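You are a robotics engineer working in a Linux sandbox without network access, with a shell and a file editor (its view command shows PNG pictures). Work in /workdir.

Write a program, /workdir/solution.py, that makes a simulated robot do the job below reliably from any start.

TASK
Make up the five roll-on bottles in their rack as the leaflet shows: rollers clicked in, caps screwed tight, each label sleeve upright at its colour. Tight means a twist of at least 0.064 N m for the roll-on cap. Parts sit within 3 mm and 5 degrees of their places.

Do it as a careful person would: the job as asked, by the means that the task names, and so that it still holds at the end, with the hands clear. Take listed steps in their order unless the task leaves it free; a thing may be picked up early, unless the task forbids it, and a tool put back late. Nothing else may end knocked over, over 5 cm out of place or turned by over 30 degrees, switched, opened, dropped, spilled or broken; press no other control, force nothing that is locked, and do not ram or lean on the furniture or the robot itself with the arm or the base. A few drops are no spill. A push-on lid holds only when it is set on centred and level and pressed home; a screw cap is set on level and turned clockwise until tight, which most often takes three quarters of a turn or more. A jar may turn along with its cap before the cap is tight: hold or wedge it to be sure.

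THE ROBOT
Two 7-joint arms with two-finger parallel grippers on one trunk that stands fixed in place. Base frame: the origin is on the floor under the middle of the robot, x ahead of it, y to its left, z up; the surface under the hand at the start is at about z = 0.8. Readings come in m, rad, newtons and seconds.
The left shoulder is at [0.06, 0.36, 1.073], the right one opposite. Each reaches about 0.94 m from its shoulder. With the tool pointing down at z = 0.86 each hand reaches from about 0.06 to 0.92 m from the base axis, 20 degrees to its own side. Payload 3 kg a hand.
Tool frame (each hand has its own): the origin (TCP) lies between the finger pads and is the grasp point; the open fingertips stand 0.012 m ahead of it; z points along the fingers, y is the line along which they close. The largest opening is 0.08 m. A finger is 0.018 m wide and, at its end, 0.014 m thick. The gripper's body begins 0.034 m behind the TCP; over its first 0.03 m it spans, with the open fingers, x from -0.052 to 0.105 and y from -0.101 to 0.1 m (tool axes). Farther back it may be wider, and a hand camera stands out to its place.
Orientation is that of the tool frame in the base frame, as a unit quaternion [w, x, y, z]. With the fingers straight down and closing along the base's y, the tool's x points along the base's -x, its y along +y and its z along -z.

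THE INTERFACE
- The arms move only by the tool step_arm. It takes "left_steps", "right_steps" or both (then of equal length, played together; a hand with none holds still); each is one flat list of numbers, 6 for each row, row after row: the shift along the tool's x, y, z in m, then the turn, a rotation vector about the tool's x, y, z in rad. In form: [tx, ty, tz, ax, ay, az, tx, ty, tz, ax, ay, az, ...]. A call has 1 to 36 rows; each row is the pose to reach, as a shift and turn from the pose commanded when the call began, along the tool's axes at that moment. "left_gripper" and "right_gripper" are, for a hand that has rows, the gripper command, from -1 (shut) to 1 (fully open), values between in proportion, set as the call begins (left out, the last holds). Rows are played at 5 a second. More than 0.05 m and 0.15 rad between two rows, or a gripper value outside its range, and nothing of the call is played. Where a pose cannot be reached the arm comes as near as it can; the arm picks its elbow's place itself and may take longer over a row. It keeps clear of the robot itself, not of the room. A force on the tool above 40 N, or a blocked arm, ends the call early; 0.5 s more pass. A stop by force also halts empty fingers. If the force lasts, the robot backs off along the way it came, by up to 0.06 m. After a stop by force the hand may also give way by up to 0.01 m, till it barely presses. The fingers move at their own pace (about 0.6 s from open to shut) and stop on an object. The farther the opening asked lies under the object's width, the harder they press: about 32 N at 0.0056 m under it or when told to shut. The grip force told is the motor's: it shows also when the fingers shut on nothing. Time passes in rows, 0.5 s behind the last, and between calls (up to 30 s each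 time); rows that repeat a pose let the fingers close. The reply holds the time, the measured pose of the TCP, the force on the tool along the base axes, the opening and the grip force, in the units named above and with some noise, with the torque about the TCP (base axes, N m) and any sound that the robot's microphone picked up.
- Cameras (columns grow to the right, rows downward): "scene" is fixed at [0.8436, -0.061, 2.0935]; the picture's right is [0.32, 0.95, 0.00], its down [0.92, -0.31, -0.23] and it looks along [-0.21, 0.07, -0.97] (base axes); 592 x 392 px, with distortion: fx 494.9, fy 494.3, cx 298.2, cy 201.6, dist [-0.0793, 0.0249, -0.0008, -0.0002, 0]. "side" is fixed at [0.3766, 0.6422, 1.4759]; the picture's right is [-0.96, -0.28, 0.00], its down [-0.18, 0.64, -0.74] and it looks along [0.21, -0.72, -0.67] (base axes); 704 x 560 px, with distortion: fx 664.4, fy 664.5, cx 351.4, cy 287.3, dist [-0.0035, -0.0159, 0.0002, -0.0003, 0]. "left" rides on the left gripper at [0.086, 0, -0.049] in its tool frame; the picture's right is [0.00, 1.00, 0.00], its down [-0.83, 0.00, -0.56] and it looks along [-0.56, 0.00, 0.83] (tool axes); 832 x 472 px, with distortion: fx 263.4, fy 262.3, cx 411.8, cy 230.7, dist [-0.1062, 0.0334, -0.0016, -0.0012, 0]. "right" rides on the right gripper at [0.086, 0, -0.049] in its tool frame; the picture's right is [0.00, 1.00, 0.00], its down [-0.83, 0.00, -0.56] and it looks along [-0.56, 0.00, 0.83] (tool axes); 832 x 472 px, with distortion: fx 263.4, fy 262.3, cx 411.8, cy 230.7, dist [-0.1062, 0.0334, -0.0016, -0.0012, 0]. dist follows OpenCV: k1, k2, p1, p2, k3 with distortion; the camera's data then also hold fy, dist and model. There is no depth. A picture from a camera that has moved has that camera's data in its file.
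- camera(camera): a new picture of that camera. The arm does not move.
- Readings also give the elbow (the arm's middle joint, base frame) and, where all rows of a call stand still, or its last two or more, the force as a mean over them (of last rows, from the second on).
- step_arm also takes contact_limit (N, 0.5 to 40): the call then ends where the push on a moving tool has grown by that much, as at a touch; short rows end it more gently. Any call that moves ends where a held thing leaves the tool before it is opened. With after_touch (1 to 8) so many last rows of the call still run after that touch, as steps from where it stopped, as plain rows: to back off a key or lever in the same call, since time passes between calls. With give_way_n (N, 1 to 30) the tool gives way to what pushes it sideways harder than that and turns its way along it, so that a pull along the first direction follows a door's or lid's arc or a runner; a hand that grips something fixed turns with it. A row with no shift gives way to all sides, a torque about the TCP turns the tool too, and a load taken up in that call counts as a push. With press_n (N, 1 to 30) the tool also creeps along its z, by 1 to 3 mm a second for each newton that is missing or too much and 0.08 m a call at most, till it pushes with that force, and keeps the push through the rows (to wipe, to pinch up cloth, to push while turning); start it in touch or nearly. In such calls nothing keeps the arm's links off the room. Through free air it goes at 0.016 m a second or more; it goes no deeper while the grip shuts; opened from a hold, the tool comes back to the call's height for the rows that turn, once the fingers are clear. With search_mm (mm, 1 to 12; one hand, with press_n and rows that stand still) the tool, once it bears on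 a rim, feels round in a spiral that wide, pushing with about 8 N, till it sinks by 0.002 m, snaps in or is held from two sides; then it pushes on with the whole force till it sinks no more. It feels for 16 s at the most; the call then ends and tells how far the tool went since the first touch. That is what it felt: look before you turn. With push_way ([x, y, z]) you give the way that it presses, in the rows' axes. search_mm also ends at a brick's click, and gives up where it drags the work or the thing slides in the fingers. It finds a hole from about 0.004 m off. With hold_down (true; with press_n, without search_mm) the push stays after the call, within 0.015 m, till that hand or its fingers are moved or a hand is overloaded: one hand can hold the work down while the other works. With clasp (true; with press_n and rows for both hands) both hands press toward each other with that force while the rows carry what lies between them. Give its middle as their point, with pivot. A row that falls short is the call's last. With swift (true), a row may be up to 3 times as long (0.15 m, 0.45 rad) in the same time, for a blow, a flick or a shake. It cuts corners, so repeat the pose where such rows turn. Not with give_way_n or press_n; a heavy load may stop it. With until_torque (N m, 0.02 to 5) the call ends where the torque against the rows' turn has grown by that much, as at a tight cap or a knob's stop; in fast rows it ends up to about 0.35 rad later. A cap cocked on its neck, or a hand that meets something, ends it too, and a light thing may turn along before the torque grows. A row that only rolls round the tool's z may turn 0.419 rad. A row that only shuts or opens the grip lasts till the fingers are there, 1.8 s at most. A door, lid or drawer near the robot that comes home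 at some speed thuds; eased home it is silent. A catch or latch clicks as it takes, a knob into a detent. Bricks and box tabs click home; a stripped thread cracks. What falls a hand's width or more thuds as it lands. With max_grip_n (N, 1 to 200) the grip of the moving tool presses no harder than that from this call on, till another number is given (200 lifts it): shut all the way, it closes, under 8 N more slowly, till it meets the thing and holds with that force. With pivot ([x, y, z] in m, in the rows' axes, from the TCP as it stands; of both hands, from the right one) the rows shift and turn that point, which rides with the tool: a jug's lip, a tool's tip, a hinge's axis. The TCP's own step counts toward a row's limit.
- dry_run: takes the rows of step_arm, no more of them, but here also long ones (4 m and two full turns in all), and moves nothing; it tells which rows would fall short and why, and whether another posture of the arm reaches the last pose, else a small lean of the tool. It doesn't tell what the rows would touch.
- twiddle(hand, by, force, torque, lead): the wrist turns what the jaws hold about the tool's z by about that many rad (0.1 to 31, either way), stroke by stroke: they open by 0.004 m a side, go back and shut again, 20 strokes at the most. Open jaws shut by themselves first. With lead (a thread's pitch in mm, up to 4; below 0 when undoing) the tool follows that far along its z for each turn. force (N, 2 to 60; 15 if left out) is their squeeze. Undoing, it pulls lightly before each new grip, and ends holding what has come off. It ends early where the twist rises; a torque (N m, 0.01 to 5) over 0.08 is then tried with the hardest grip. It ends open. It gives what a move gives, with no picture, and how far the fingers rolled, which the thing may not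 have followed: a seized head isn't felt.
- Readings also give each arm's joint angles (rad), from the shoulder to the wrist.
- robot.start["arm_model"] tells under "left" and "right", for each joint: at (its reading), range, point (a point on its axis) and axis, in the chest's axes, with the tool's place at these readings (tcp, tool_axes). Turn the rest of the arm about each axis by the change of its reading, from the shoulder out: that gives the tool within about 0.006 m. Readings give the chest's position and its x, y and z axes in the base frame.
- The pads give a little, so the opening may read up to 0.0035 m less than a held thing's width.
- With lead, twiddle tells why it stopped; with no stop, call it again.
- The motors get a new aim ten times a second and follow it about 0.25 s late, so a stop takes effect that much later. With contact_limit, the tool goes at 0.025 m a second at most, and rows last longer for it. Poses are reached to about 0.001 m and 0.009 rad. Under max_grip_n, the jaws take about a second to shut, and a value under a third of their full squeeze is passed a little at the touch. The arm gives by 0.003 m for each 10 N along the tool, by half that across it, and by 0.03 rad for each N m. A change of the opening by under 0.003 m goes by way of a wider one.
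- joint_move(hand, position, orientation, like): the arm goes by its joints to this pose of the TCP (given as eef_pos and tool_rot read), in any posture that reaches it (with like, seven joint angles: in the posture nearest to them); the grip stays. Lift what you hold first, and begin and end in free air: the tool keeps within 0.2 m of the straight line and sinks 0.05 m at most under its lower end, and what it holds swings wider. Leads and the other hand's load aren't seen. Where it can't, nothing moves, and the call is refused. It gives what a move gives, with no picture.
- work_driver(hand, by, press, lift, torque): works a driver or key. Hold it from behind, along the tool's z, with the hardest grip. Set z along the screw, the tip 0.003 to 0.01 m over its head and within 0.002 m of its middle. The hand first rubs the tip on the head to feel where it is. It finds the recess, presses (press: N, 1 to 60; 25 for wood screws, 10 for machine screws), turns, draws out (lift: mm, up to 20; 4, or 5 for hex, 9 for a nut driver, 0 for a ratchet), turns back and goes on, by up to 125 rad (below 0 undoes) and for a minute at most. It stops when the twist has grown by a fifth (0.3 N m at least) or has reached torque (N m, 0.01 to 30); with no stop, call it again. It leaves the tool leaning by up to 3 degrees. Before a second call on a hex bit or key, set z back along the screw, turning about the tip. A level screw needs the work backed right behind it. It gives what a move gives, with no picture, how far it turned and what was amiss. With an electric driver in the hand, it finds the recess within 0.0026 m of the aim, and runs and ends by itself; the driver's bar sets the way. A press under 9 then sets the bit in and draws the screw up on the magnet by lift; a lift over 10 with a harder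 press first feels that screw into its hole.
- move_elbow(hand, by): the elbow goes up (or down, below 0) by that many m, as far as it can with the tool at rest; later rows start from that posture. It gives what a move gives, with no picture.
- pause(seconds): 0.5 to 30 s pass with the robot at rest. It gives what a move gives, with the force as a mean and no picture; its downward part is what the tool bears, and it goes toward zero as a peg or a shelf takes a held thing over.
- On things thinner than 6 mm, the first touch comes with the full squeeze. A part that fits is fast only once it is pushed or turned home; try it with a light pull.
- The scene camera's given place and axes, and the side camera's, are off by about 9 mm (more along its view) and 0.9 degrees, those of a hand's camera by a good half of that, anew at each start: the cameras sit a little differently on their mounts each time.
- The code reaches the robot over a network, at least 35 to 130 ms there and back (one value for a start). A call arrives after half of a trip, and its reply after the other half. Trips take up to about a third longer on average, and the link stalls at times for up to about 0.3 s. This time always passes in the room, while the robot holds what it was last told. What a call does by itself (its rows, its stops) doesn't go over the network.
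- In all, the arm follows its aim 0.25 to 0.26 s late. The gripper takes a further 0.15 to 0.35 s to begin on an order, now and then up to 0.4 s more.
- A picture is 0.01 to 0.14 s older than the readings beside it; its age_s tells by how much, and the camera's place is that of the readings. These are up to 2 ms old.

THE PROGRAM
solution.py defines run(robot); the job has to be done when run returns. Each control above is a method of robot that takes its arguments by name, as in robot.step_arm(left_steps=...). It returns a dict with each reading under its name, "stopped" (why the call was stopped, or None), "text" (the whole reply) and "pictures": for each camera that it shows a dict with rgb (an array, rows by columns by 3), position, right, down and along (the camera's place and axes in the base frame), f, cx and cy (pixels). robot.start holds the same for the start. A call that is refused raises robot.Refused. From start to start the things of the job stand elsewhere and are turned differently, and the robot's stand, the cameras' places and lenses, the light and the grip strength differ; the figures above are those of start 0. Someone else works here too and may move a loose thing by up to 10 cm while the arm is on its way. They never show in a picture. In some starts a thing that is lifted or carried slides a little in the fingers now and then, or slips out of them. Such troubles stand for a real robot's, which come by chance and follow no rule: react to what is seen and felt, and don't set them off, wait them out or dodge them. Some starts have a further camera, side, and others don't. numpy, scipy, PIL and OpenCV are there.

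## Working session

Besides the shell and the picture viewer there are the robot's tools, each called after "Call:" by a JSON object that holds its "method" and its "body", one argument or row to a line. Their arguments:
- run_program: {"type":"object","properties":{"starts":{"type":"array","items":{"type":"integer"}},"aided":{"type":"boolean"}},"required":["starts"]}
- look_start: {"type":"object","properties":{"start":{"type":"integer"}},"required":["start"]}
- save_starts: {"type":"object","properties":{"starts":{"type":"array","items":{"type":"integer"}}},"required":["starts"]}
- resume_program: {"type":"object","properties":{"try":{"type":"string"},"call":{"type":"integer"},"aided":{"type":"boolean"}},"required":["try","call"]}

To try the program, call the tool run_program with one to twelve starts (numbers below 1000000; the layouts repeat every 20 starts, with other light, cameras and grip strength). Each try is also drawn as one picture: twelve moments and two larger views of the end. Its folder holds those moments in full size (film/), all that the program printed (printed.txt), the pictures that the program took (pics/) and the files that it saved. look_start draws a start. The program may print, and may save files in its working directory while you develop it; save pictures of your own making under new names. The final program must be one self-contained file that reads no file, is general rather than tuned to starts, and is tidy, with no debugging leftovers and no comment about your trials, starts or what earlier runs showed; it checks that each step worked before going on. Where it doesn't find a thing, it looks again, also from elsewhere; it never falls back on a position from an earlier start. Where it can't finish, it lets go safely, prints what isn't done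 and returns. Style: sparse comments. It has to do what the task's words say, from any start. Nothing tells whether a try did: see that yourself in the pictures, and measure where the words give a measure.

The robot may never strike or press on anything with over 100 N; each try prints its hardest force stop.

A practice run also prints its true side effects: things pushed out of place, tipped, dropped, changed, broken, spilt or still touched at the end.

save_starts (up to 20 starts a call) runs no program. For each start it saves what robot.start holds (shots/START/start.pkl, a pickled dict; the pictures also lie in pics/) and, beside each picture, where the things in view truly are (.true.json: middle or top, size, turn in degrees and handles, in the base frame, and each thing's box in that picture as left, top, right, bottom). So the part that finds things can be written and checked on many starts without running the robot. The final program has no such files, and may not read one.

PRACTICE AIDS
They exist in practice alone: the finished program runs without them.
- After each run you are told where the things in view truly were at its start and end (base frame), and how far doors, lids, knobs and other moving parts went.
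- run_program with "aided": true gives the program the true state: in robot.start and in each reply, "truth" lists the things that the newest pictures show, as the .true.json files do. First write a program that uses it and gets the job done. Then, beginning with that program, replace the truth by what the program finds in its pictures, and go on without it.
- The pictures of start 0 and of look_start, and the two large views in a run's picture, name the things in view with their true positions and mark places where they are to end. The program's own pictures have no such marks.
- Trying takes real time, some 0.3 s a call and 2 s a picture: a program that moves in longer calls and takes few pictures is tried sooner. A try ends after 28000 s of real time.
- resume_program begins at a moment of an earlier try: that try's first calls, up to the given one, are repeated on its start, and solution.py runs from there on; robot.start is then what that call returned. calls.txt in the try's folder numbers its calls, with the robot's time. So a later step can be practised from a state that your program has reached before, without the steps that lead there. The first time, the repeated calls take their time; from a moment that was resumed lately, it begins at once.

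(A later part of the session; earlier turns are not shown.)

```bash
cd /workdir && cp tmp/final_033.py solution.py && wc -l src/*.py solution.py && ls && cat build.py && cat lint.py && cat ed.py
```

```text
    83 src/a_head.py
   130 src/b_view.py
   146 src/c_rack.py
   256 src/d_parts.py
   217 src/e_hand.py
   206 src/f_bench.py
   561 src/g_job.py
  1520 solution.py
  3119 total
ba0.py
base.py
build.py
capangle.py
dev.py
ds.py
ed.py
ends.py
exp.py
geo.py
layouts.py
lint.py
mont.py
pics
plansim.py
rackfit0.py
rackfit1.py
runs
seq.py
shots
show.sh
slide2.py
slides.py
solution.py
src
src_v2
src_v3
src_v4
src_v5
src_v6
src_v7
start0
t_det.py
t_drop.py
t_drop.sh
t_fallen.py
t_find.py
t_label.py
t_lost.py
t_plan.py
t_plan2.py
t_rack.py
tmp
wedge.py
wstat.py
import sys,glob
s=''.join(open(f).read() for f in sorted(glob.glob('src/*.py')))
if 'final' in sys.argv: s=''.join(l for l in s.splitlines(True) if '#DEV' not in l)
else: s+=open('dev.py').read()
open('solution.py','w').write(s); compile(s,'s','exec'); print(len(s.splitlines()),'lines')
import ast,builtins,sys,symtable,re
src=open('solution.py').read(); tree=ast.parse(src)
top=symtable.symtable(src,'s','exec'); G={s.get_name() for s in top.get_symbols() if s.is_assigned() or s.is_imported() or s.is_namespace()}
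used=set()
def walk(t):
    for s in t.get_symbols():
        if s.is_global() and s.is_referenced():
            used.add(s.get_name())
            if s.get_name() not in G and not hasattr(builtins,s.get_name()): print('UNDEFINED',s.get_name(),'in',t.get_name())
        if t.get_type()=='function' and s.is_local() and not s.is_referenced() and s.get_name() not in('_','self','.0'):
            def ref(u): return any((s.get_name() in c.get_identifiers()) or ref(c) for c in u.get_children())
            pass
    for c in t.get_children(): walk(c)
walk(top)
print('unused globals',G-used)
attrs={n.attr for n in ast.walk(tree) if isinstance(n,ast.Attribute) and isinstance(n.ctx,ast.Load)}
defs={f.name for c in ast.walk(tree) if isinstance(c,ast.ClassDef) for f in c.body if isinstance(f,ast.FunctionDef)}|{n.attr for n in ast.walk(tree) if isinstance(n,ast.Attribute) and isinstance(n.ctx,ast.Store)}|{f.target.id for c in ast.walk(tree) if isinstance(c,ast.ClassDef) for f in c.body if isinstance(f,ast.AnnAssign)}
print('unused attrs',defs-attrs)
print('unknown attrs',{n.attr for n in ast.walk(tree) if isinstance(n,ast.Attribute) and ast.unparse(n.value).split('.')[-1] in('self','hand','bench','part','pose','view','rack','load','seat','goal','shape','leaflet','helper','taker')}-defs)
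print('long lines',[i+1 for i,l in enumerate(src.splitlines()) if len(l)>120 and 'DEV' not in l][:40])

for f in ast.walk(tree):
    if isinstance(f,ast.FunctionDef):
        N=[n for n in ast.walk(f) if isinstance(n,ast.Name)]
        u=({n.id for n in N if isinstance(n.ctx,ast.Store)}|{a.arg for a in f.args.args})-{n.id for n in N if isinstance(n.ctx,ast.Load)}-{'_','self'}
        if u: print('unused',u,'in',f.name)
def sub(f,*pairs):
    import glob
    f=glob.glob('/workdir/src/'+f+'_*')[0] if len(f)==1 else f
    s=open(f).read()
    for a,b in pairs:
        assert a in s,a
        s=s.replace(a,b)
    open(f,'w').write(s)

def cut(f,a,b,new):
    import glob
    f=glob.glob('/workdir/src/'+f+'_*')[0]
    s=open(f).read(); i=s.index(a); j=s.index(b,i) if b else len(s)
    open(f,'w').write(s[:i]+new+s[j:])
```

```bash
cd /workdir && diff -r src_v7 src | head -900
```

```text
diff -r src_v7/a_head.py src/a_head.py
3a4
> from copy import copy
39c40
< SLANTS = (0, 0.2, -0.2, 0.35, -0.35, 0.55, -0.55)
---
> SLANTS, LOW_SLANTS = (0, 0.2, -0.2, 0.35, -0.35, 0.55, -0.55), (0, 0.35, -0.35, 0.65, -0.65)
diff -r src_v7/b_view.py src/b_view.py
64a65,73
>     def without(self, things):
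>         """This view with the given things, each a set of points, blanked out."""
>         view = copy(self)
>         view.maps = {"free": self.draw("free")}
>         for points in things:
>             cv2.fillConvexPoly(view.maps["free"], cv2.convexHull(self.project(points).round().astype(np.int32)), 0)
>         view.maps["free"] = cv2.erode(view.maps["free"], None, iterations=2)
>         return view
> 
diff -r src_v7/c_rack.py src/c_rack.py
37a38,40
>     def body(self):
>         return np.vstack([self.surface(), self.surface() - UP * RACK_HEIGHT])
> 
diff -r src_v7/d_parts.py src/d_parts.py
49a50,53
>     def upright(self):
>         return self.axis[2] > 0.9
> 
>     @property
118c122
<     return Part(kind, spots if axis[2] else spots + UP * shape.radius - axis * shape.height / 2, axis)
---
>     return Part(kind, spots + UP * (shape.height / 2 if axis[2] else shape.radius) - axis * shape.height / 2, axis)
121c125
< def colour_match(views, part, others=()):
---
> def colour_match(views, part, others=(), doubt=1):
129c133
<     return total[0] / (weight[0] + 1), total[1] / (weight[1] + 1)
---
>     return total[0] / (weight[0] + doubt), total[1] / (weight[1] + 1)
207,210c211,220
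< def candidates(views, kind, spots, axes, count, others):
<     """The likeliest places of a part, by colour, among spots on the table."""
<     matches = [colour_match(views, resting(kind, spots, axis), others) for axis in axes]
<     scores = np.array([inside - 0.8 * beside for inside, beside in matches])
---
> def candidates(views, kind, spots, axes, count, others=(), backdrop=()):
>     """The likeliest poses of a part among the spots, by the colour that the views show there and the backdrop lacks."""
>     shape = SHAPES[kind]
>     front = [[-0.7 * shape.radius, 0, z * (shape.height if axes[0][2] else 2 * shape.radius)] for z in (0.3, 0.8)]
>     spots = spots[mean_likeness(views, kind, spots[:, None] + front, others) > 0.2]
>     scores = np.zeros((len(axes), len(spots)))
>     for way, axis in enumerate(axes):
>         (inside, beside), (old_inside, old_beside) = (
>             colour_match(group, resting(kind, spots, axis), others, 8 if backdrop else 1) for group in (views, backdrop))
>         scores[way] = inside - old_inside - 0.8 * np.maximum(beside - old_beside, 0)
230a241,245
> 
> 
> def holds_roller(views, sleeve):
>     overhead = max(views, key=lambda view: unit(view.eye - sleeve.middle)[2])
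>     return mean_likeness([overhead], "roller", sleeve.middle + UP * 2 * MM + np.array(HEADINGS) * 4 * MM) > 0.15
diff -r src_v7/e_hand.py src/e_hand.py
208c208,209
<         ways = [(yaw, slant) for yaw in np.radians(np.arange(-180, 180, 6)) if abs(load.axis[1]) < 0.9]
---
>         lean = slant if goal.upright else wrap(slant + np.pi)
>         ways = [(yaw, lean) for yaw in np.radians(np.arange(-180, 180, 6)) if abs(load.axis[1]) < 0.9]
210c211
<         ways = [(heading - load.axis[1] * np.pi / 2, 0)]
---
>         ways = [(heading - load.axis[1] * np.pi / 2, lean) for lean in LOW_SLANTS]
diff -r src_v7/f_bench.py src/f_bench.py
35a36,39
> def best_first(fits):
>     return sorted(fits, key=lambda fit: -fit[1])
> 
> 
46c50,51
<         self.placed, self.finished, self.prints = [[] for _ in HOLES], set(), {}
---
>         self.placed, self.finished = [[] for _ in HOLES], set()
>         self.strayed, self.prints, self.backdrop, self.hideouts = set(), {}, [], []
118,123c123
<         searches = [(spots, [UP])]
<         if fallen_too and self.missing():
<             bare = spots[cKDTree(self.clutter).query(spots)[0] > CLUTTER_HEIGHT + MM]
<             inset, rack_top = self.inset(bare), self.rack.surface()
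<             searches += [(rack_top, [UP]), (rack_top, HEADINGS), (bare[inset > -0.03], HEADINGS),
<                          (bare[(inset <= -0.03) & (inset > -0.16)], HEADINGS)]
---
>         self.strayed.update(self.missing() if fallen_too else ())
125c125
<             self.add_parts(views, [part for search in searches for part in self.guess_parts(views, *search)], least)
---
>             self.add_parts(views, self.guess_parts(views, spots, fallen_too), least)
126a127,128
>         self.hideouts = [part for part in self.loose
>                          if part.kind in HUES and "roller" in self.missing() and holds_roller(views, part)]
129a132
>         self.backdrop = self.backdrop or [view.without(part.surface() for part in self.loose) for view in views]
139c142
<     def guess_parts(self, views, spots, axes):
---
>     def guess_parts(self, views, spots, fallen_too):
141,146c144,157
<             shape, upright = SHAPES[kind], axes[0][2] > 0
<             tall = shape.height if upright else 2 * shape.radius
<             front = [[-0.7 * shape.radius, 0, z * tall] for z in (0.3, 0.8)]
<             likely = spots[mean_likeness(views, kind, spots[:, None] + front, self.parts()) > 0.2]
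<             others = self.parts() if upright else ()
<             yield from candidates(views, kind, likely, axes, 4 + 2 * count + len(axes) // 2, others)
---
>             yield from candidates(views, kind, spots, [UP], 4 + 2 * count, self.parts())
>             if fallen_too:
>                 known = [part.surface() for part in self.parts()]
>                 bare = spots[cKDTree(self.clutter).query(spots)[0] > CLUTTER_HEIGHT + MM]
>                 yield from candidates([view.without(known + [self.rack.body()]) for view in views], kind, bare,
>                                       HEADINGS, 30, backdrop=self.backdrop)
>                 for axes in ([UP], HEADINGS):
>                     yield from candidates([view.without(known) for view in views], kind, self.rack.surface(), axes, 20)
> 
>     def refit(self, views, part, match):
>         """Fit a part afresh, either way round, for as long as its match improves."""
>         fits = [locate(nearest(views, part.foot, 4), way, self.parts()) for way in (part, part.reversed())]
>         found, better = best_first((way, fit * (0.8 + 0.2 * self.has_place_for(way))) for way, fit in fits)[0]
>         return self.refit(views, found, better) if better > match + 0.02 else (part, match)
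149,150c160,163
<         found = [locate(nearest(views, part.foot, 4), part, self.parts(), count=1) for part in guesses]
<         for part, match in sorted(found, key=lambda pair: -pair[1]):
---
>         fits = best_first(locate(nearest(views, part.foot, 4), part, self.parts(), count=1) for part in guesses)
>         unsure = [part for part, match in fits if match > 0.4 and (not part.standing or part.kind in self.strayed & {"cap"})]
>         fits = [fit for fit in fits if fit[0].standing] + [self.refit(views, part, 0) for part in unsure[:8]]
>         for part, match in best_first(fits):
152c165,166
<                 part, match = locate(nearest(views, part.foot, 4), part, self.parts(), 3 * MM, 1)
---
>                 if part.standing:
>                     part, match = locate(nearest(views, part.foot, 4), part, self.parts(), 3 * MM, 1)
155c169
<                     self.loose.append(part.reversed() if self.lies_other_way(views, part) else part)
---
>                     self.loose.append(part.reversed() if self.is_reversed(views, part) else part)
161,162c175,176
<     def lies_other_way(self, views, part):
<         """Tell the ends of a lying cap apart by its hollow, and those of a sleeve by its print."""
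---
>     def is_reversed(self, views, part):
>         """Tell the ends of a strayed cap apart by its hollow, and those of a sleeve by its print."""
166c180,181
<             clear = nearest([view for view in views if in_plain_view(view, way, others)], way.middle, 3)
---
>             side_on = [view for view in views if abs(unit(view.eye - way.middle) @ way.axis) < 0.9]
>             clear = nearest([view for view in side_on if in_plain_view(view, part, others)], way.middle, 4)
169,170c184,185
<         others, two_faced = self.parts(part), part.kind == "cap" or part.kind in self.prints
<         return two_faced and not part.standing and evidence(part.reversed()) > evidence(part) + 0.01
---
>         others, in_doubt = self.parts(part), part.kind in self.strayed & {"cap", *self.prints}
>         return in_doubt and evidence(part.reversed()) > evidence(part) + (0.04 if part.standing else 0.01)
diff -r src_v7/g_job.py src/g_job.py
8c8
<     """The ways to hold a part, best first. Only the first one for a lying part can stand it up again."""
---
>     """The ways to hold a part, best first. Only the first one for a fallen part can give it a quarter turn."""
10c10,11
<     if part.standing:
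---
>     righting = grasp_of(kind, 0.63, 0.72 * shape.height, (-5.5, 0, 8.2))
>     if part.upright:
12,15c13,19
<     across = [grasp_of(kind, side * np.pi / 2 + slant, 0.53 * shape.height, (0, 0, 8))
<               for slant in (0, 0.35, -0.35) for side in (1, -1)]
<     by_ends = [Part(kind, [0, 0, 8 * MM] - axis * shape.height / 2, axis) for axis in np.outer((1, -1), [0.0, 1, 0])]
<     return [grasp_of(kind, 0.63, 0.72 * shape.height, (-5.5, 0, 8.2))] + across + by_ends
---
>     if part.standing:
>         return [load.reversed() for load in [righting] + grasps_for(part.reversed())]
>     across = [grasp_of(kind, side * np.pi / 2 + slant, share * shape.height, (0, 0, 8))
>               for share, slant, side in product((0.53, 0.8, 0.25), LOW_SLANTS, (1, -1))]
>     by_ends = [Part(kind, np.array([x, 0, 8]) * MM - axis * shape.height / 2, axis)
>                for x, axis in product((0, 5.5, -5.5), np.outer((1, -1), [0.0, 1, 0]))]
>     return [righting] + across + by_ends
138c142,143
<         for spot, axis in product(self.bench.free_spots(near), [UP] if load.axis[2] < -0.7 else HEADINGS):
---
>         axes = [UP] if load.axis[2] < -0.7 else HEADINGS if load.axis[2] < 0.83 else [-UP]
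>         for spot, axis in product(self.bench.free_spots(near), axes):
161c166
<         mistaken = self.bench.lies_other_way([view], found)
---
>         mistaken = self.bench.is_reversed([view], found)
164c169
<         required(not mistaken, f"the {part.name} lies the other way round")
---
>         required(not mistaken, f"the {part.name} is the other way round")
190c195
<         if part.kind in HUES and part.standing:
---
>         if part.kind in HUES and part.upright and not self.bench.hides(view.eye, part):
476c481,482
<             crowd = [other for other in bench.loose if apart(other.middle, parts[0].middle) < 0.06]
---
>             crowd = sorted(bench.loose, key=lambda other: apart(other.middle, parts[0].middle))
>             crowd = [other for other in crowd if apart(other.middle, parts[0].surface()).min() < 0.04]
485c491
<             self.relay(hand, part, taker if part.standing else hand)
---
>             self.relay(hand, part, taker if part.upright else hand)
502c508
<         """Look at the table afresh and put down what is still in the hand."""
---
>         """Look at the table afresh, put down what is still in the hand and lift a sleeve off a fallen roller."""
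508a515,516
>             self.survey()
>         if self.relay_any(self.bench.hideouts):
```

```bash
cd /workdir && cat src/a_head.py src/b_view.py src/c_rack.py
```

```text
"""Make up five roll-on bottles in their rack: bottles, rollers, caps, then label sleeves."""
from collections import Counter
from contextlib import suppress
from copy import copy
from dataclasses import dataclass, field
from itertools import product

import cv2
import numpy as np
from scipy.ndimage import gaussian_filter1d
from scipy.optimize import least_squares, linear_sum_assignment
from scipy.spatial import cKDTree
from scipy.spatial.transform import Rotation

MM = 1e-3
TABLE_ABOUT = 0.8
UP = np.array([0.0, 0.0, 1.0])
TOOL_DOWN = np.diag([-1.0, 1.0, -1.0])
CAMERA_PLACE = np.array([0.086, 0.0, -0.049])
CAMERA_AXES = np.array([[0, 1, 0], [-0.8269, 0, -0.5624], [-0.5624, 0, 0.8269]]).T
TIP, WIDE = 12 * MM, 80 * MM
WRIST_BACK, WRIST_ASIDE, WRIST_TURN, STRETCH = 0.207, 0.088, 2.55, 0.708

RACK_HALF = np.array([130, 33]) * MM
RACK_HEIGHT, HOLES = 28 * MM, range(5)
HOLE_PITCH, HOLE_ROW, HOLE_RADIUS = 50 * MM, 8 * MM, 12.6 * MM
LABEL_ROW, LABEL_HALF = -21 * MM, np.array([22.1, 9.0]) * MM
LEAFLET_HALF_WIDTH, LEAFLET_SLOPE, CLUTTER_HEIGHT = 0.23, 0.35, 13 * MM

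# The steps in the leaflet's order, with the height of each part's foot over the table once it is in place.
SEATS = {"bottle": 8 * MM, "roller": 68 * MM, "cap": 64 * MM, "sleeve": 28 * MM}
MOUTHS = {"bottle": 28 * MM, "roller": 76 * MM, "cap": 92 * MM, "sleeve": 96 * MM}
RELEASE_SHORT = {"bottle": [0, 8 * MM], "roller": [1 * MM], "cap": [7 * MM], "sleeve": [16 * MM, 30 * MM, 45 * MM]}
# Middle and half width of the hue in degrees, and least saturation.
HUES = {"purple": (283, 28, 0.2), "green": (112, 35, 0.2), "yellow": (51, 8, 0.55), "pink": (354, 13, 0.2),
        "blue": (205, 28, 0.2)}
CAP_GRIP, CAP_TRAVEL, CAP_DOWN = 29 * MM, 7 * MM, 1.6 * MM
CAP_LEAD, CAP_TORQUE, CAP_PRESS = 3 * MM / (2 * np.pi), 0.09, 15
AMPLE_ROOM, PATIENCE = 12 * MM, 7
SLANTS, LOW_SLANTS = (0, 0.2, -0.2, 0.35, -0.35, 0.55, -0.55), (0, 0.35, -0.35, 0.65, -0.65)
HEADINGS = [np.array([np.cos(angle), np.sin(angle), 0]) for angle in np.arange(16) * np.pi / 8]
NUDGES = np.array([[0, 0, 0], [1, 0, 0], [-1, 0, 0], [0, 1, 0], [0, -1, 0]]) * 0.7 * MM
# Distance ahead, height over the table and outward yaw of the hand in successive surveys.
SWEEPS = [(0.57, 0.19, 0), (0.65, 0.17, 0.4), (0.53, 0.16, -0.3)]
# Shift from the middle of the rack's top, yaw and lean.
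CALIBRATION_VIEWS = [([-0.04, 0.07, 0.1], 1.1, 0), ([-0.04, 0.05, 0.1], -0.6, 0), ([-0.06, 0, 0.12], 0, -0.35),
                     ([-0.04, -0.07, 0.1], -1.1, 0), ([-0.03, -0.06, 0.09], 0.3, 0)]


def unit(v):
    return v / np.maximum(np.linalg.norm(v, axis=-1, keepdims=True), 1e-12)


def ramp(x, zero, one):
    return np.clip((x - zero) / (one - zero), 0, 1)


def wrap(angle):
    return (angle + np.pi) % (2 * np.pi) - np.pi


def spin(yaw):
    return Rotation.from_euler("z", yaw).as_matrix()


def turned(vector):
    return Rotation.from_rotvec(vector).as_matrix()


def apart(a, b):
    return np.linalg.norm(np.asarray(a)[..., :2] - np.asarray(b)[..., :2], axis=-1)


def at(point, z):
    return np.array([point[0], point[1], z])


def grid(low, high, step, z):
    x, y = np.meshgrid(np.arange(low[0], high[0] + 1e-9, step), np.arange(low[1], high[1] + 1e-9, step),
                       indexing="ij")
    return np.dstack([x, y, np.full(x.shape, z)])


class View:
    """A picture from a hand camera; mount holds the six corrections to that camera's given pose."""

    def __init__(self, picture, offset, mount, gap):
        self.rgb = np.ascontiguousarray(picture["rgb"], np.uint8)
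        self.focal = np.array([picture["f"], picture.get("fy", picture["f"])])
        self.middle = np.array([picture["cx"], picture["cy"]])
        self.dist = np.array(picture.get("dist", np.zeros(5)), float)
        u, _, vt = np.linalg.svd(np.array([picture["right"], picture["down"], picture["along"]]).T)
        self.given = np.array(picture["position"]) + offset, u @ vt
        self.mount, self.gap = mount, gap
        self.maps = {}

    def pose(self, mount=None):
        mount = self.mount if mount is None else mount
        place, axes = self.given
        return place + axes @ mount[:3], axes @ turned(mount[3:])

    @property
    def eye(self):
        return self.pose()[0]

    def project(self, points, mount=None):
        place, axes = self.pose(mount)
        local = (points - place) @ axes
        depth = np.maximum(local[..., 2], 1e-3)
        x, y = local[..., 0] / depth, local[..., 1] / depth
        k1, k2, p1, p2, k3 = self.dist
        r = np.minimum(x * x + y * y, 5.0)
        gain = 1 + r * (k1 + r * (k2 + r * k3))
        bent = [x * gain + 2 * p1 * x * y + p2 * (r + 2 * x * x), y * gain + p1 * (r + 2 * y * y) + 2 * p2 * x * y]
        return np.stack(bent, -1) * self.focal + self.middle

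    def sample(self, name, pixels):
        if name not in self.maps:
            self.maps[name] = self.draw(name)
        flat = np.clip(pixels, -9, 9999).reshape(-1, 2).astype(np.float32)
        block = np.pad(flat, ((0, 1024 - len(flat) % 1024), (0, 0))).reshape(-1, 1024, 2)
        image = self.maps[name]
        values = cv2.remap(image, block, None, cv2.INTER_CUBIC if name == "rgb" else cv2.INTER_LINEAR)
        values = values.reshape(-1, *image.shape[2:])[:len(flat)].reshape(*pixels.shape[:-1], *image.shape[2:])
        return values / np.float32(1 if name == "rgb" else 255)

    def draw(self, name):
        if name == "rgb":
            return self.rgb
        if name == "detail":
            shade = 255 * np.log(self.rgb.mean(2, dtype=np.float32) + 20)
            return cv2.GaussianBlur(shade, (0, 0), 1.5) - cv2.GaussianBlur(shade, (0, 0), 8)
        return (255 * (self.free_of_gripper() if name == "free" else likeness(self.rgb, name))).astype(np.uint8)

    def free_of_gripper(self):
        place, axes = self.given
        tool = axes @ CAMERA_AXES.T
        mask = np.zeros(self.rgb.shape[:2], np.float32)
        palm = self.project(place + tool @ ([0.022, 0, -0.032] - CAMERA_PLACE))
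        mask[4:min(int(palm[1]), len(mask) - 4), 4:-4] = 1
        tip, root = [(2, 14), (17, 14), (2, -10), (21, -10)], [(3, -8), (21, -5), (33, -20), (33, -40), (8, -40)]
        for side, section in product((-1, 1), (tip, root)):
            corners = np.array([[x, side * (self.gap / 2 / MM + y), z] for y, z in section for x in (-12, 12)]) * MM
            hull = cv2.convexHull(self.project(place + (corners - CAMERA_PLACE) @ tool.T).round().astype(np.int32))
            cv2.fillConvexPoly(mask, hull, 0)
        return mask

    def without(self, things):
        """This view with the given things, each a set of points, blanked out."""
        view = copy(self)
        view.maps = {"free": self.draw("free")}
        for points in things:
            cv2.fillConvexPoly(view.maps["free"], cv2.convexHull(self.project(points).round().astype(np.int32)), 0)
        view.maps["free"] = cv2.erode(view.maps["free"], None, iterations=2)
        return view

    def shows(self, points, parts=()):
        """Which points lie in the picture, hidden neither by the gripper nor by the given parts."""
        seen = self.sample("free", self.project(points)) > 0.5
        for part in parts:
            seen &= ~part.hides(self.eye, points)
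        return seen

    def across(self, points, tangents, outward):
        """Pixels of contour points and the outward normals of the contour there."""
        pixels = self.project(points)
        along = unit(self.project(points + tangents * 1e-4) - pixels)
        normals = np.stack([-along[..., 1], along[..., 0]], -1)
        sign = ((self.project(points + outward * 1e-4) - pixels) * normals).sum(-1, keepdims=True)
        return pixels, np.where(sign < 0, -normals, normals)

    def edges(self, pixels, normals, reach, brighter=False):
        """The strongest nearby edge along each normal: its pixel and whether there is one."""
        steps = np.arange(-reach - 2, reach + 2.01, 0.25)
        colours = self.sample("rgb", pixels[:, None] + steps[:, None] * normals[:, None])
        slope = gaussian_filter1d(colours, 2.5, axis=1, order=1) * 4
        strength = slope.mean(2) if brighter else np.sqrt((slope ** 2).mean(2))
        inner = strength[:, 8:-8]
        peaks = (inner >= strength[:, 7:-9]) & (inner >= strength[:, 9:-7])
        best = (inner * peaks * np.exp(-(steps[8:-8] / reach) ** 2)).argmax(1) + 8
        before, peak, after = (strength[np.arange(len(best)), best + k] for k in (-1, 0, 1))
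        shift = steps[best] + 0.25 * np.clip(0.5 * (before - after) / (before - 2 * peak + after - 1e-6), -1, 1)
        return pixels + shift[:, None] * normals, (peak > 2.5) & (peak >= before) & (peak >= after)


def likeness(rgb, name):
    """How much each pixel looks like the named material, from 0 to 1."""
    hue, saturation, value = cv2.split(cv2.cvtColor(rgb.astype(np.float32) / 255, cv2.COLOR_RGB2HSV))

    def relative(channel):
        small = cv2.resize(channel, None, fx=1 / 8, fy=1 / 8, interpolation=cv2.INTER_AREA)
        around = cv2.medianBlur((small * 255).astype(np.uint8), 15)
        return channel * 255 / (cv2.resize(around, channel.shape[::-1]) + 1.0)

    if name in HUES:
        middle, width, vivid = HUES[name]
        like = ramp(abs((hue - middle + 180) % 360 - 180), 1.4 * width, 0.8 * width) * \
            ramp(saturation - 0.15 * (value > 0.97), vivid - 0.12, vivid)
    elif name == "roller":
        like = np.maximum(ramp(relative(saturation), 0.8, 0.55), ramp(saturation, 0.35, 0.25)) * ramp(value, 0.2, 0.35)
    elif name == "bottle":
        like = np.maximum(ramp(value, 0.7, 0.5), ramp(relative(value), 0.85, 0.65))
        like *= ramp(saturation, 0.55, 0.72) * ramp(abs(hue - 13), 20, 13)
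    elif name == "cap":
        like = np.maximum(ramp(value, 0.45, 0.3), ramp(relative(value), 0.7, 0.5))
        like *= np.maximum(ramp(saturation, 0.9, 0.75), ramp(value, 0.14, 0.08))
    elif name == "grey":
        like = ramp(value, 0.65, 0.5) * np.maximum(ramp(saturation, 0.55, 0.4), ramp(value, 0.14, 0.08))
    else:
        like = ramp(value, 0.6, 0.4)
    return like.astype(np.float32)


def rack_contours():
    """Edge points of the holes and labels on the rack's top, their normals toward the brighter side, their hole."""
    rows = []
    for hole in HOLES:
        x = (hole - 2) * HOLE_PITCH
        for angle in np.arange(20) * np.pi / 10:
            c, s = np.cos(angle), np.sin(angle)
            rows.append([x + HOLE_RADIUS * c, HOLE_ROW + HOLE_RADIUS * s, 0, c, s, 0, hole])
        for side in (-1, 1):
            for t in np.linspace(-0.88, 0.88, 12):
                rows.append([x + t * LABEL_HALF[0], LABEL_ROW + side * LABEL_HALF[1], 0.35 * MM, 0, -side, 0, -1])
            for t in (-0.8, -0.65, -0.5, 0.5, 0.65, 0.8):
                rows.append([x + side * LABEL_HALF[0], LABEL_ROW + t * LABEL_HALF[1], 0.35 * MM, -side, 0, 0, -1])
    rows = np.array(rows)
    return rows[:, :3], rows[:, 3:6], rows[:, 6]


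RACK_POINTS, RACK_NORMALS, RACK_POINT_HOLE = rack_contours()
LABEL_SPOTS = np.array([[[(hole - 2) * HOLE_PITCH + x * MM, LABEL_ROW + y * MM, 0]
                         for x in (-17, 0, 17) for y in (-5.5, 5.5)] for hole in HOLES])
BODY_SPOTS = np.array([[x * HOLE_PITCH / 2, y * MM, 0] for x in range(-5, 6) for y in (-4, 10, 24)])


@dataclass
class Rack:
    top: np.ndarray
    yaw: float

    def world(self, local):
        return self.top + np.asarray(local) @ spin(self.yaw).T

    def hole(self, index):
        return self.world([(index - 2) * HOLE_PITCH, HOLE_ROW, 0])

    def surface(self):
        return self.world(np.mgrid[-1:1:45j, -1:1:12j, :1].reshape(3, -1).T * [*RACK_HALF, 0])

    def body(self):
        return np.vstack([self.surface(), self.surface() - UP * RACK_HEIGHT])

    def flipped(self):
        return Rack(self.world([0, 2 * LABEL_ROW, 0]), wrap(self.yaw + np.pi))

    def distance(self, points):
        local = (np.asarray(points) - self.top) @ spin(self.yaw)
        return np.linalg.norm(np.maximum(abs(local[..., :2]) - RACK_HALF, 0), axis=-1)


def mean_likeness(views, name, points, parts=()):
    """Likeness at the points, averaged over the last axis and over the views that show them."""
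    total = weight = 0
    for view in views:
        seen = view.shows(points, parts)
        total = total + (view.sample(name, view.project(points)) * seen).sum(-1)
        weight = weight + seen.sum(-1)
    return total / (weight + 0.5)


def label_colours(views, rack):
    scores = np.array([mean_likeness(views, name, rack.world(LABEL_SPOTS)) for name in HUES]).T
    return [list(HUES)[k] for k in linear_sum_assignment(-scores)[1]]


def search_rack(views, z):
    """The pose at which five labels of five colours lie beside a dark bar."""
    spots = grid((0.3, -0.7), (1.0, 0.7), 3 * MM, z).reshape(-1, 1, 3)
    marks = np.max([mean_likeness(views, name, spots) for name in ("purple", "blue")], 0)
    seeds = spots[np.argsort(-marks)[:min(400, (marks > 0.25).sum())], 0]
    best, found = 0.2, None
    for yaw in np.radians(np.arange(0, 360, 3)) if len(seeds) else ():
        labels = LABEL_SPOTS @ spin(yaw).T
        tops = (seeds[:, None] - labels.mean(1)).reshape(-1, 3)
        dark = mean_likeness(views, "dark", tops[:, None] + BODY_SPOTS @ spin(yaw).T)
        tops, dark = tops[dark > 0.5], dark[dark > 0.5]
        if len(tops):
            colours = [mean_likeness(views, name, tops[:, None, None] + labels).max(1) for name in HUES]
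            score = dark * np.mean(colours, 0)
            if score.max() > best:
                best, found = score.max(), Rack(tops[score.argmax()], yaw)
    if found is None:
        return None
    return max(found, found.flipped(), key=lambda rack: sum(align_rack(view, rack)[1] for view in views))


def rack_edges(view, rack, reach, parts):
    points, normals = rack.world(RACK_POINTS), RACK_NORMALS @ spin(rack.yaw).T
    pixels, across = view.across(points, np.cross(normals, UP), normals)
    found, good = view.edges(pixels, across, reach, brighter=True)
    seen = view.shows(points, parts)
    return found, across, good & seen, seen.sum()


def align_rack(view, rack, parts=(), span=12 * MM):
    """Slide and turn the rack to where its edges meet the most contrast."""
    seen = view.shows(rack.world(RACK_POINTS), parts)
    shifts = grid((-span, -span), (span, span), 1.2 * MM, 0).reshape(-1, 1, 3)
    best, found = 0, rack
    for yaw in rack.yaw + np.radians(np.arange(-4, 4.1, 1)) if seen.any() else ():
        points, normals = Rack(rack.top, yaw).world(RACK_POINTS[seen]), RACK_NORMALS[seen] @ spin(yaw).T
        across = view.across(points, np.cross(normals, UP), normals)[1]
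        pixels = view.project(points + shifts)
        step = (view.sample("rgb", pixels + 1.5 * across) - view.sample("rgb", pixels - 1.5 * across)).mean(-1)
        score = np.clip(step, -15, 40).sum(1)
        if score.max() > best:
            best, found = score.max(), Rack(rack.top + shifts[score.argmax(), 0], yaw)
    return found, best


def fit_rack(view, rack, parts=()):
    """The rack's exact pose near the given one, or None if it is not there."""
    rack = align_rack(view, rack, parts)[0]
    for reach in (3, 2, 1.5):
        found, across, good, seen = rack_edges(view, rack, reach, parts)
        if good.sum() < 25:
            return None

        def errors(x):
            moved = Rack(rack.top + at(x, 0) * MM, rack.yaw + x[2] / 100)
            return np.r_[((view.project(moved.world(RACK_POINTS)) - found) * across).sum(1)[good] + x[3], x[3]]

        fit = least_squares(errors, np.zeros(4), loss="cauchy", f_scale=0.3)
        rack = Rack(rack.top + at(fit.x, 0) * MM, rack.yaw + fit.x[2] / 100)
    return rack if (abs(fit.fun) < 0.6).sum() > 0.55 * seen else None


def calibrate(views, rack):
    """Fit the camera's mount to views of the rack; gives the rack, or None if the views do not agree."""
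    racks = [align_rack(view, rack, span=18 * MM)[0] for view in views]
    z, x = rack.top[2], np.r_[views[0].mount, rack.top[:2], rack.yaw, 0, 0]
    for reach in (5, 4, 3, 2, 1.5):
        edges = [rack_edges(view, guess, reach, ()) for view, guess in zip(views, racks)]

        def errors(x):
            points = Rack(at(x[6:], z), x[8]).world(RACK_POINTS)
            swell = np.where(RACK_POINT_HOLE < 0, x[9], x[10])
            return [(((view.project(points, x[:6]) - found) * across).sum(1) + swell)[good]
                    for view, (found, across, good, _) in zip(views, edges)]

        x = least_squares(lambda x: np.concatenate(errors(x) + [x[:6] * 30, x[9:]]), x, loss="cauchy",
                          f_scale=reach / 5, x_scale=np.r_[np.full(9, MM), 1, 1]).x
        views[0].mount[:] = x[:6]
        racks = [Rack(at(x[6:], z), x[8])] * len(views)
    agree = [(abs(error) < 0.6).sum() / max(edge[3], 60) for error, edge in zip(errors(x), edges)]
    return racks[0] if min(agree) > 0.55 else None
```

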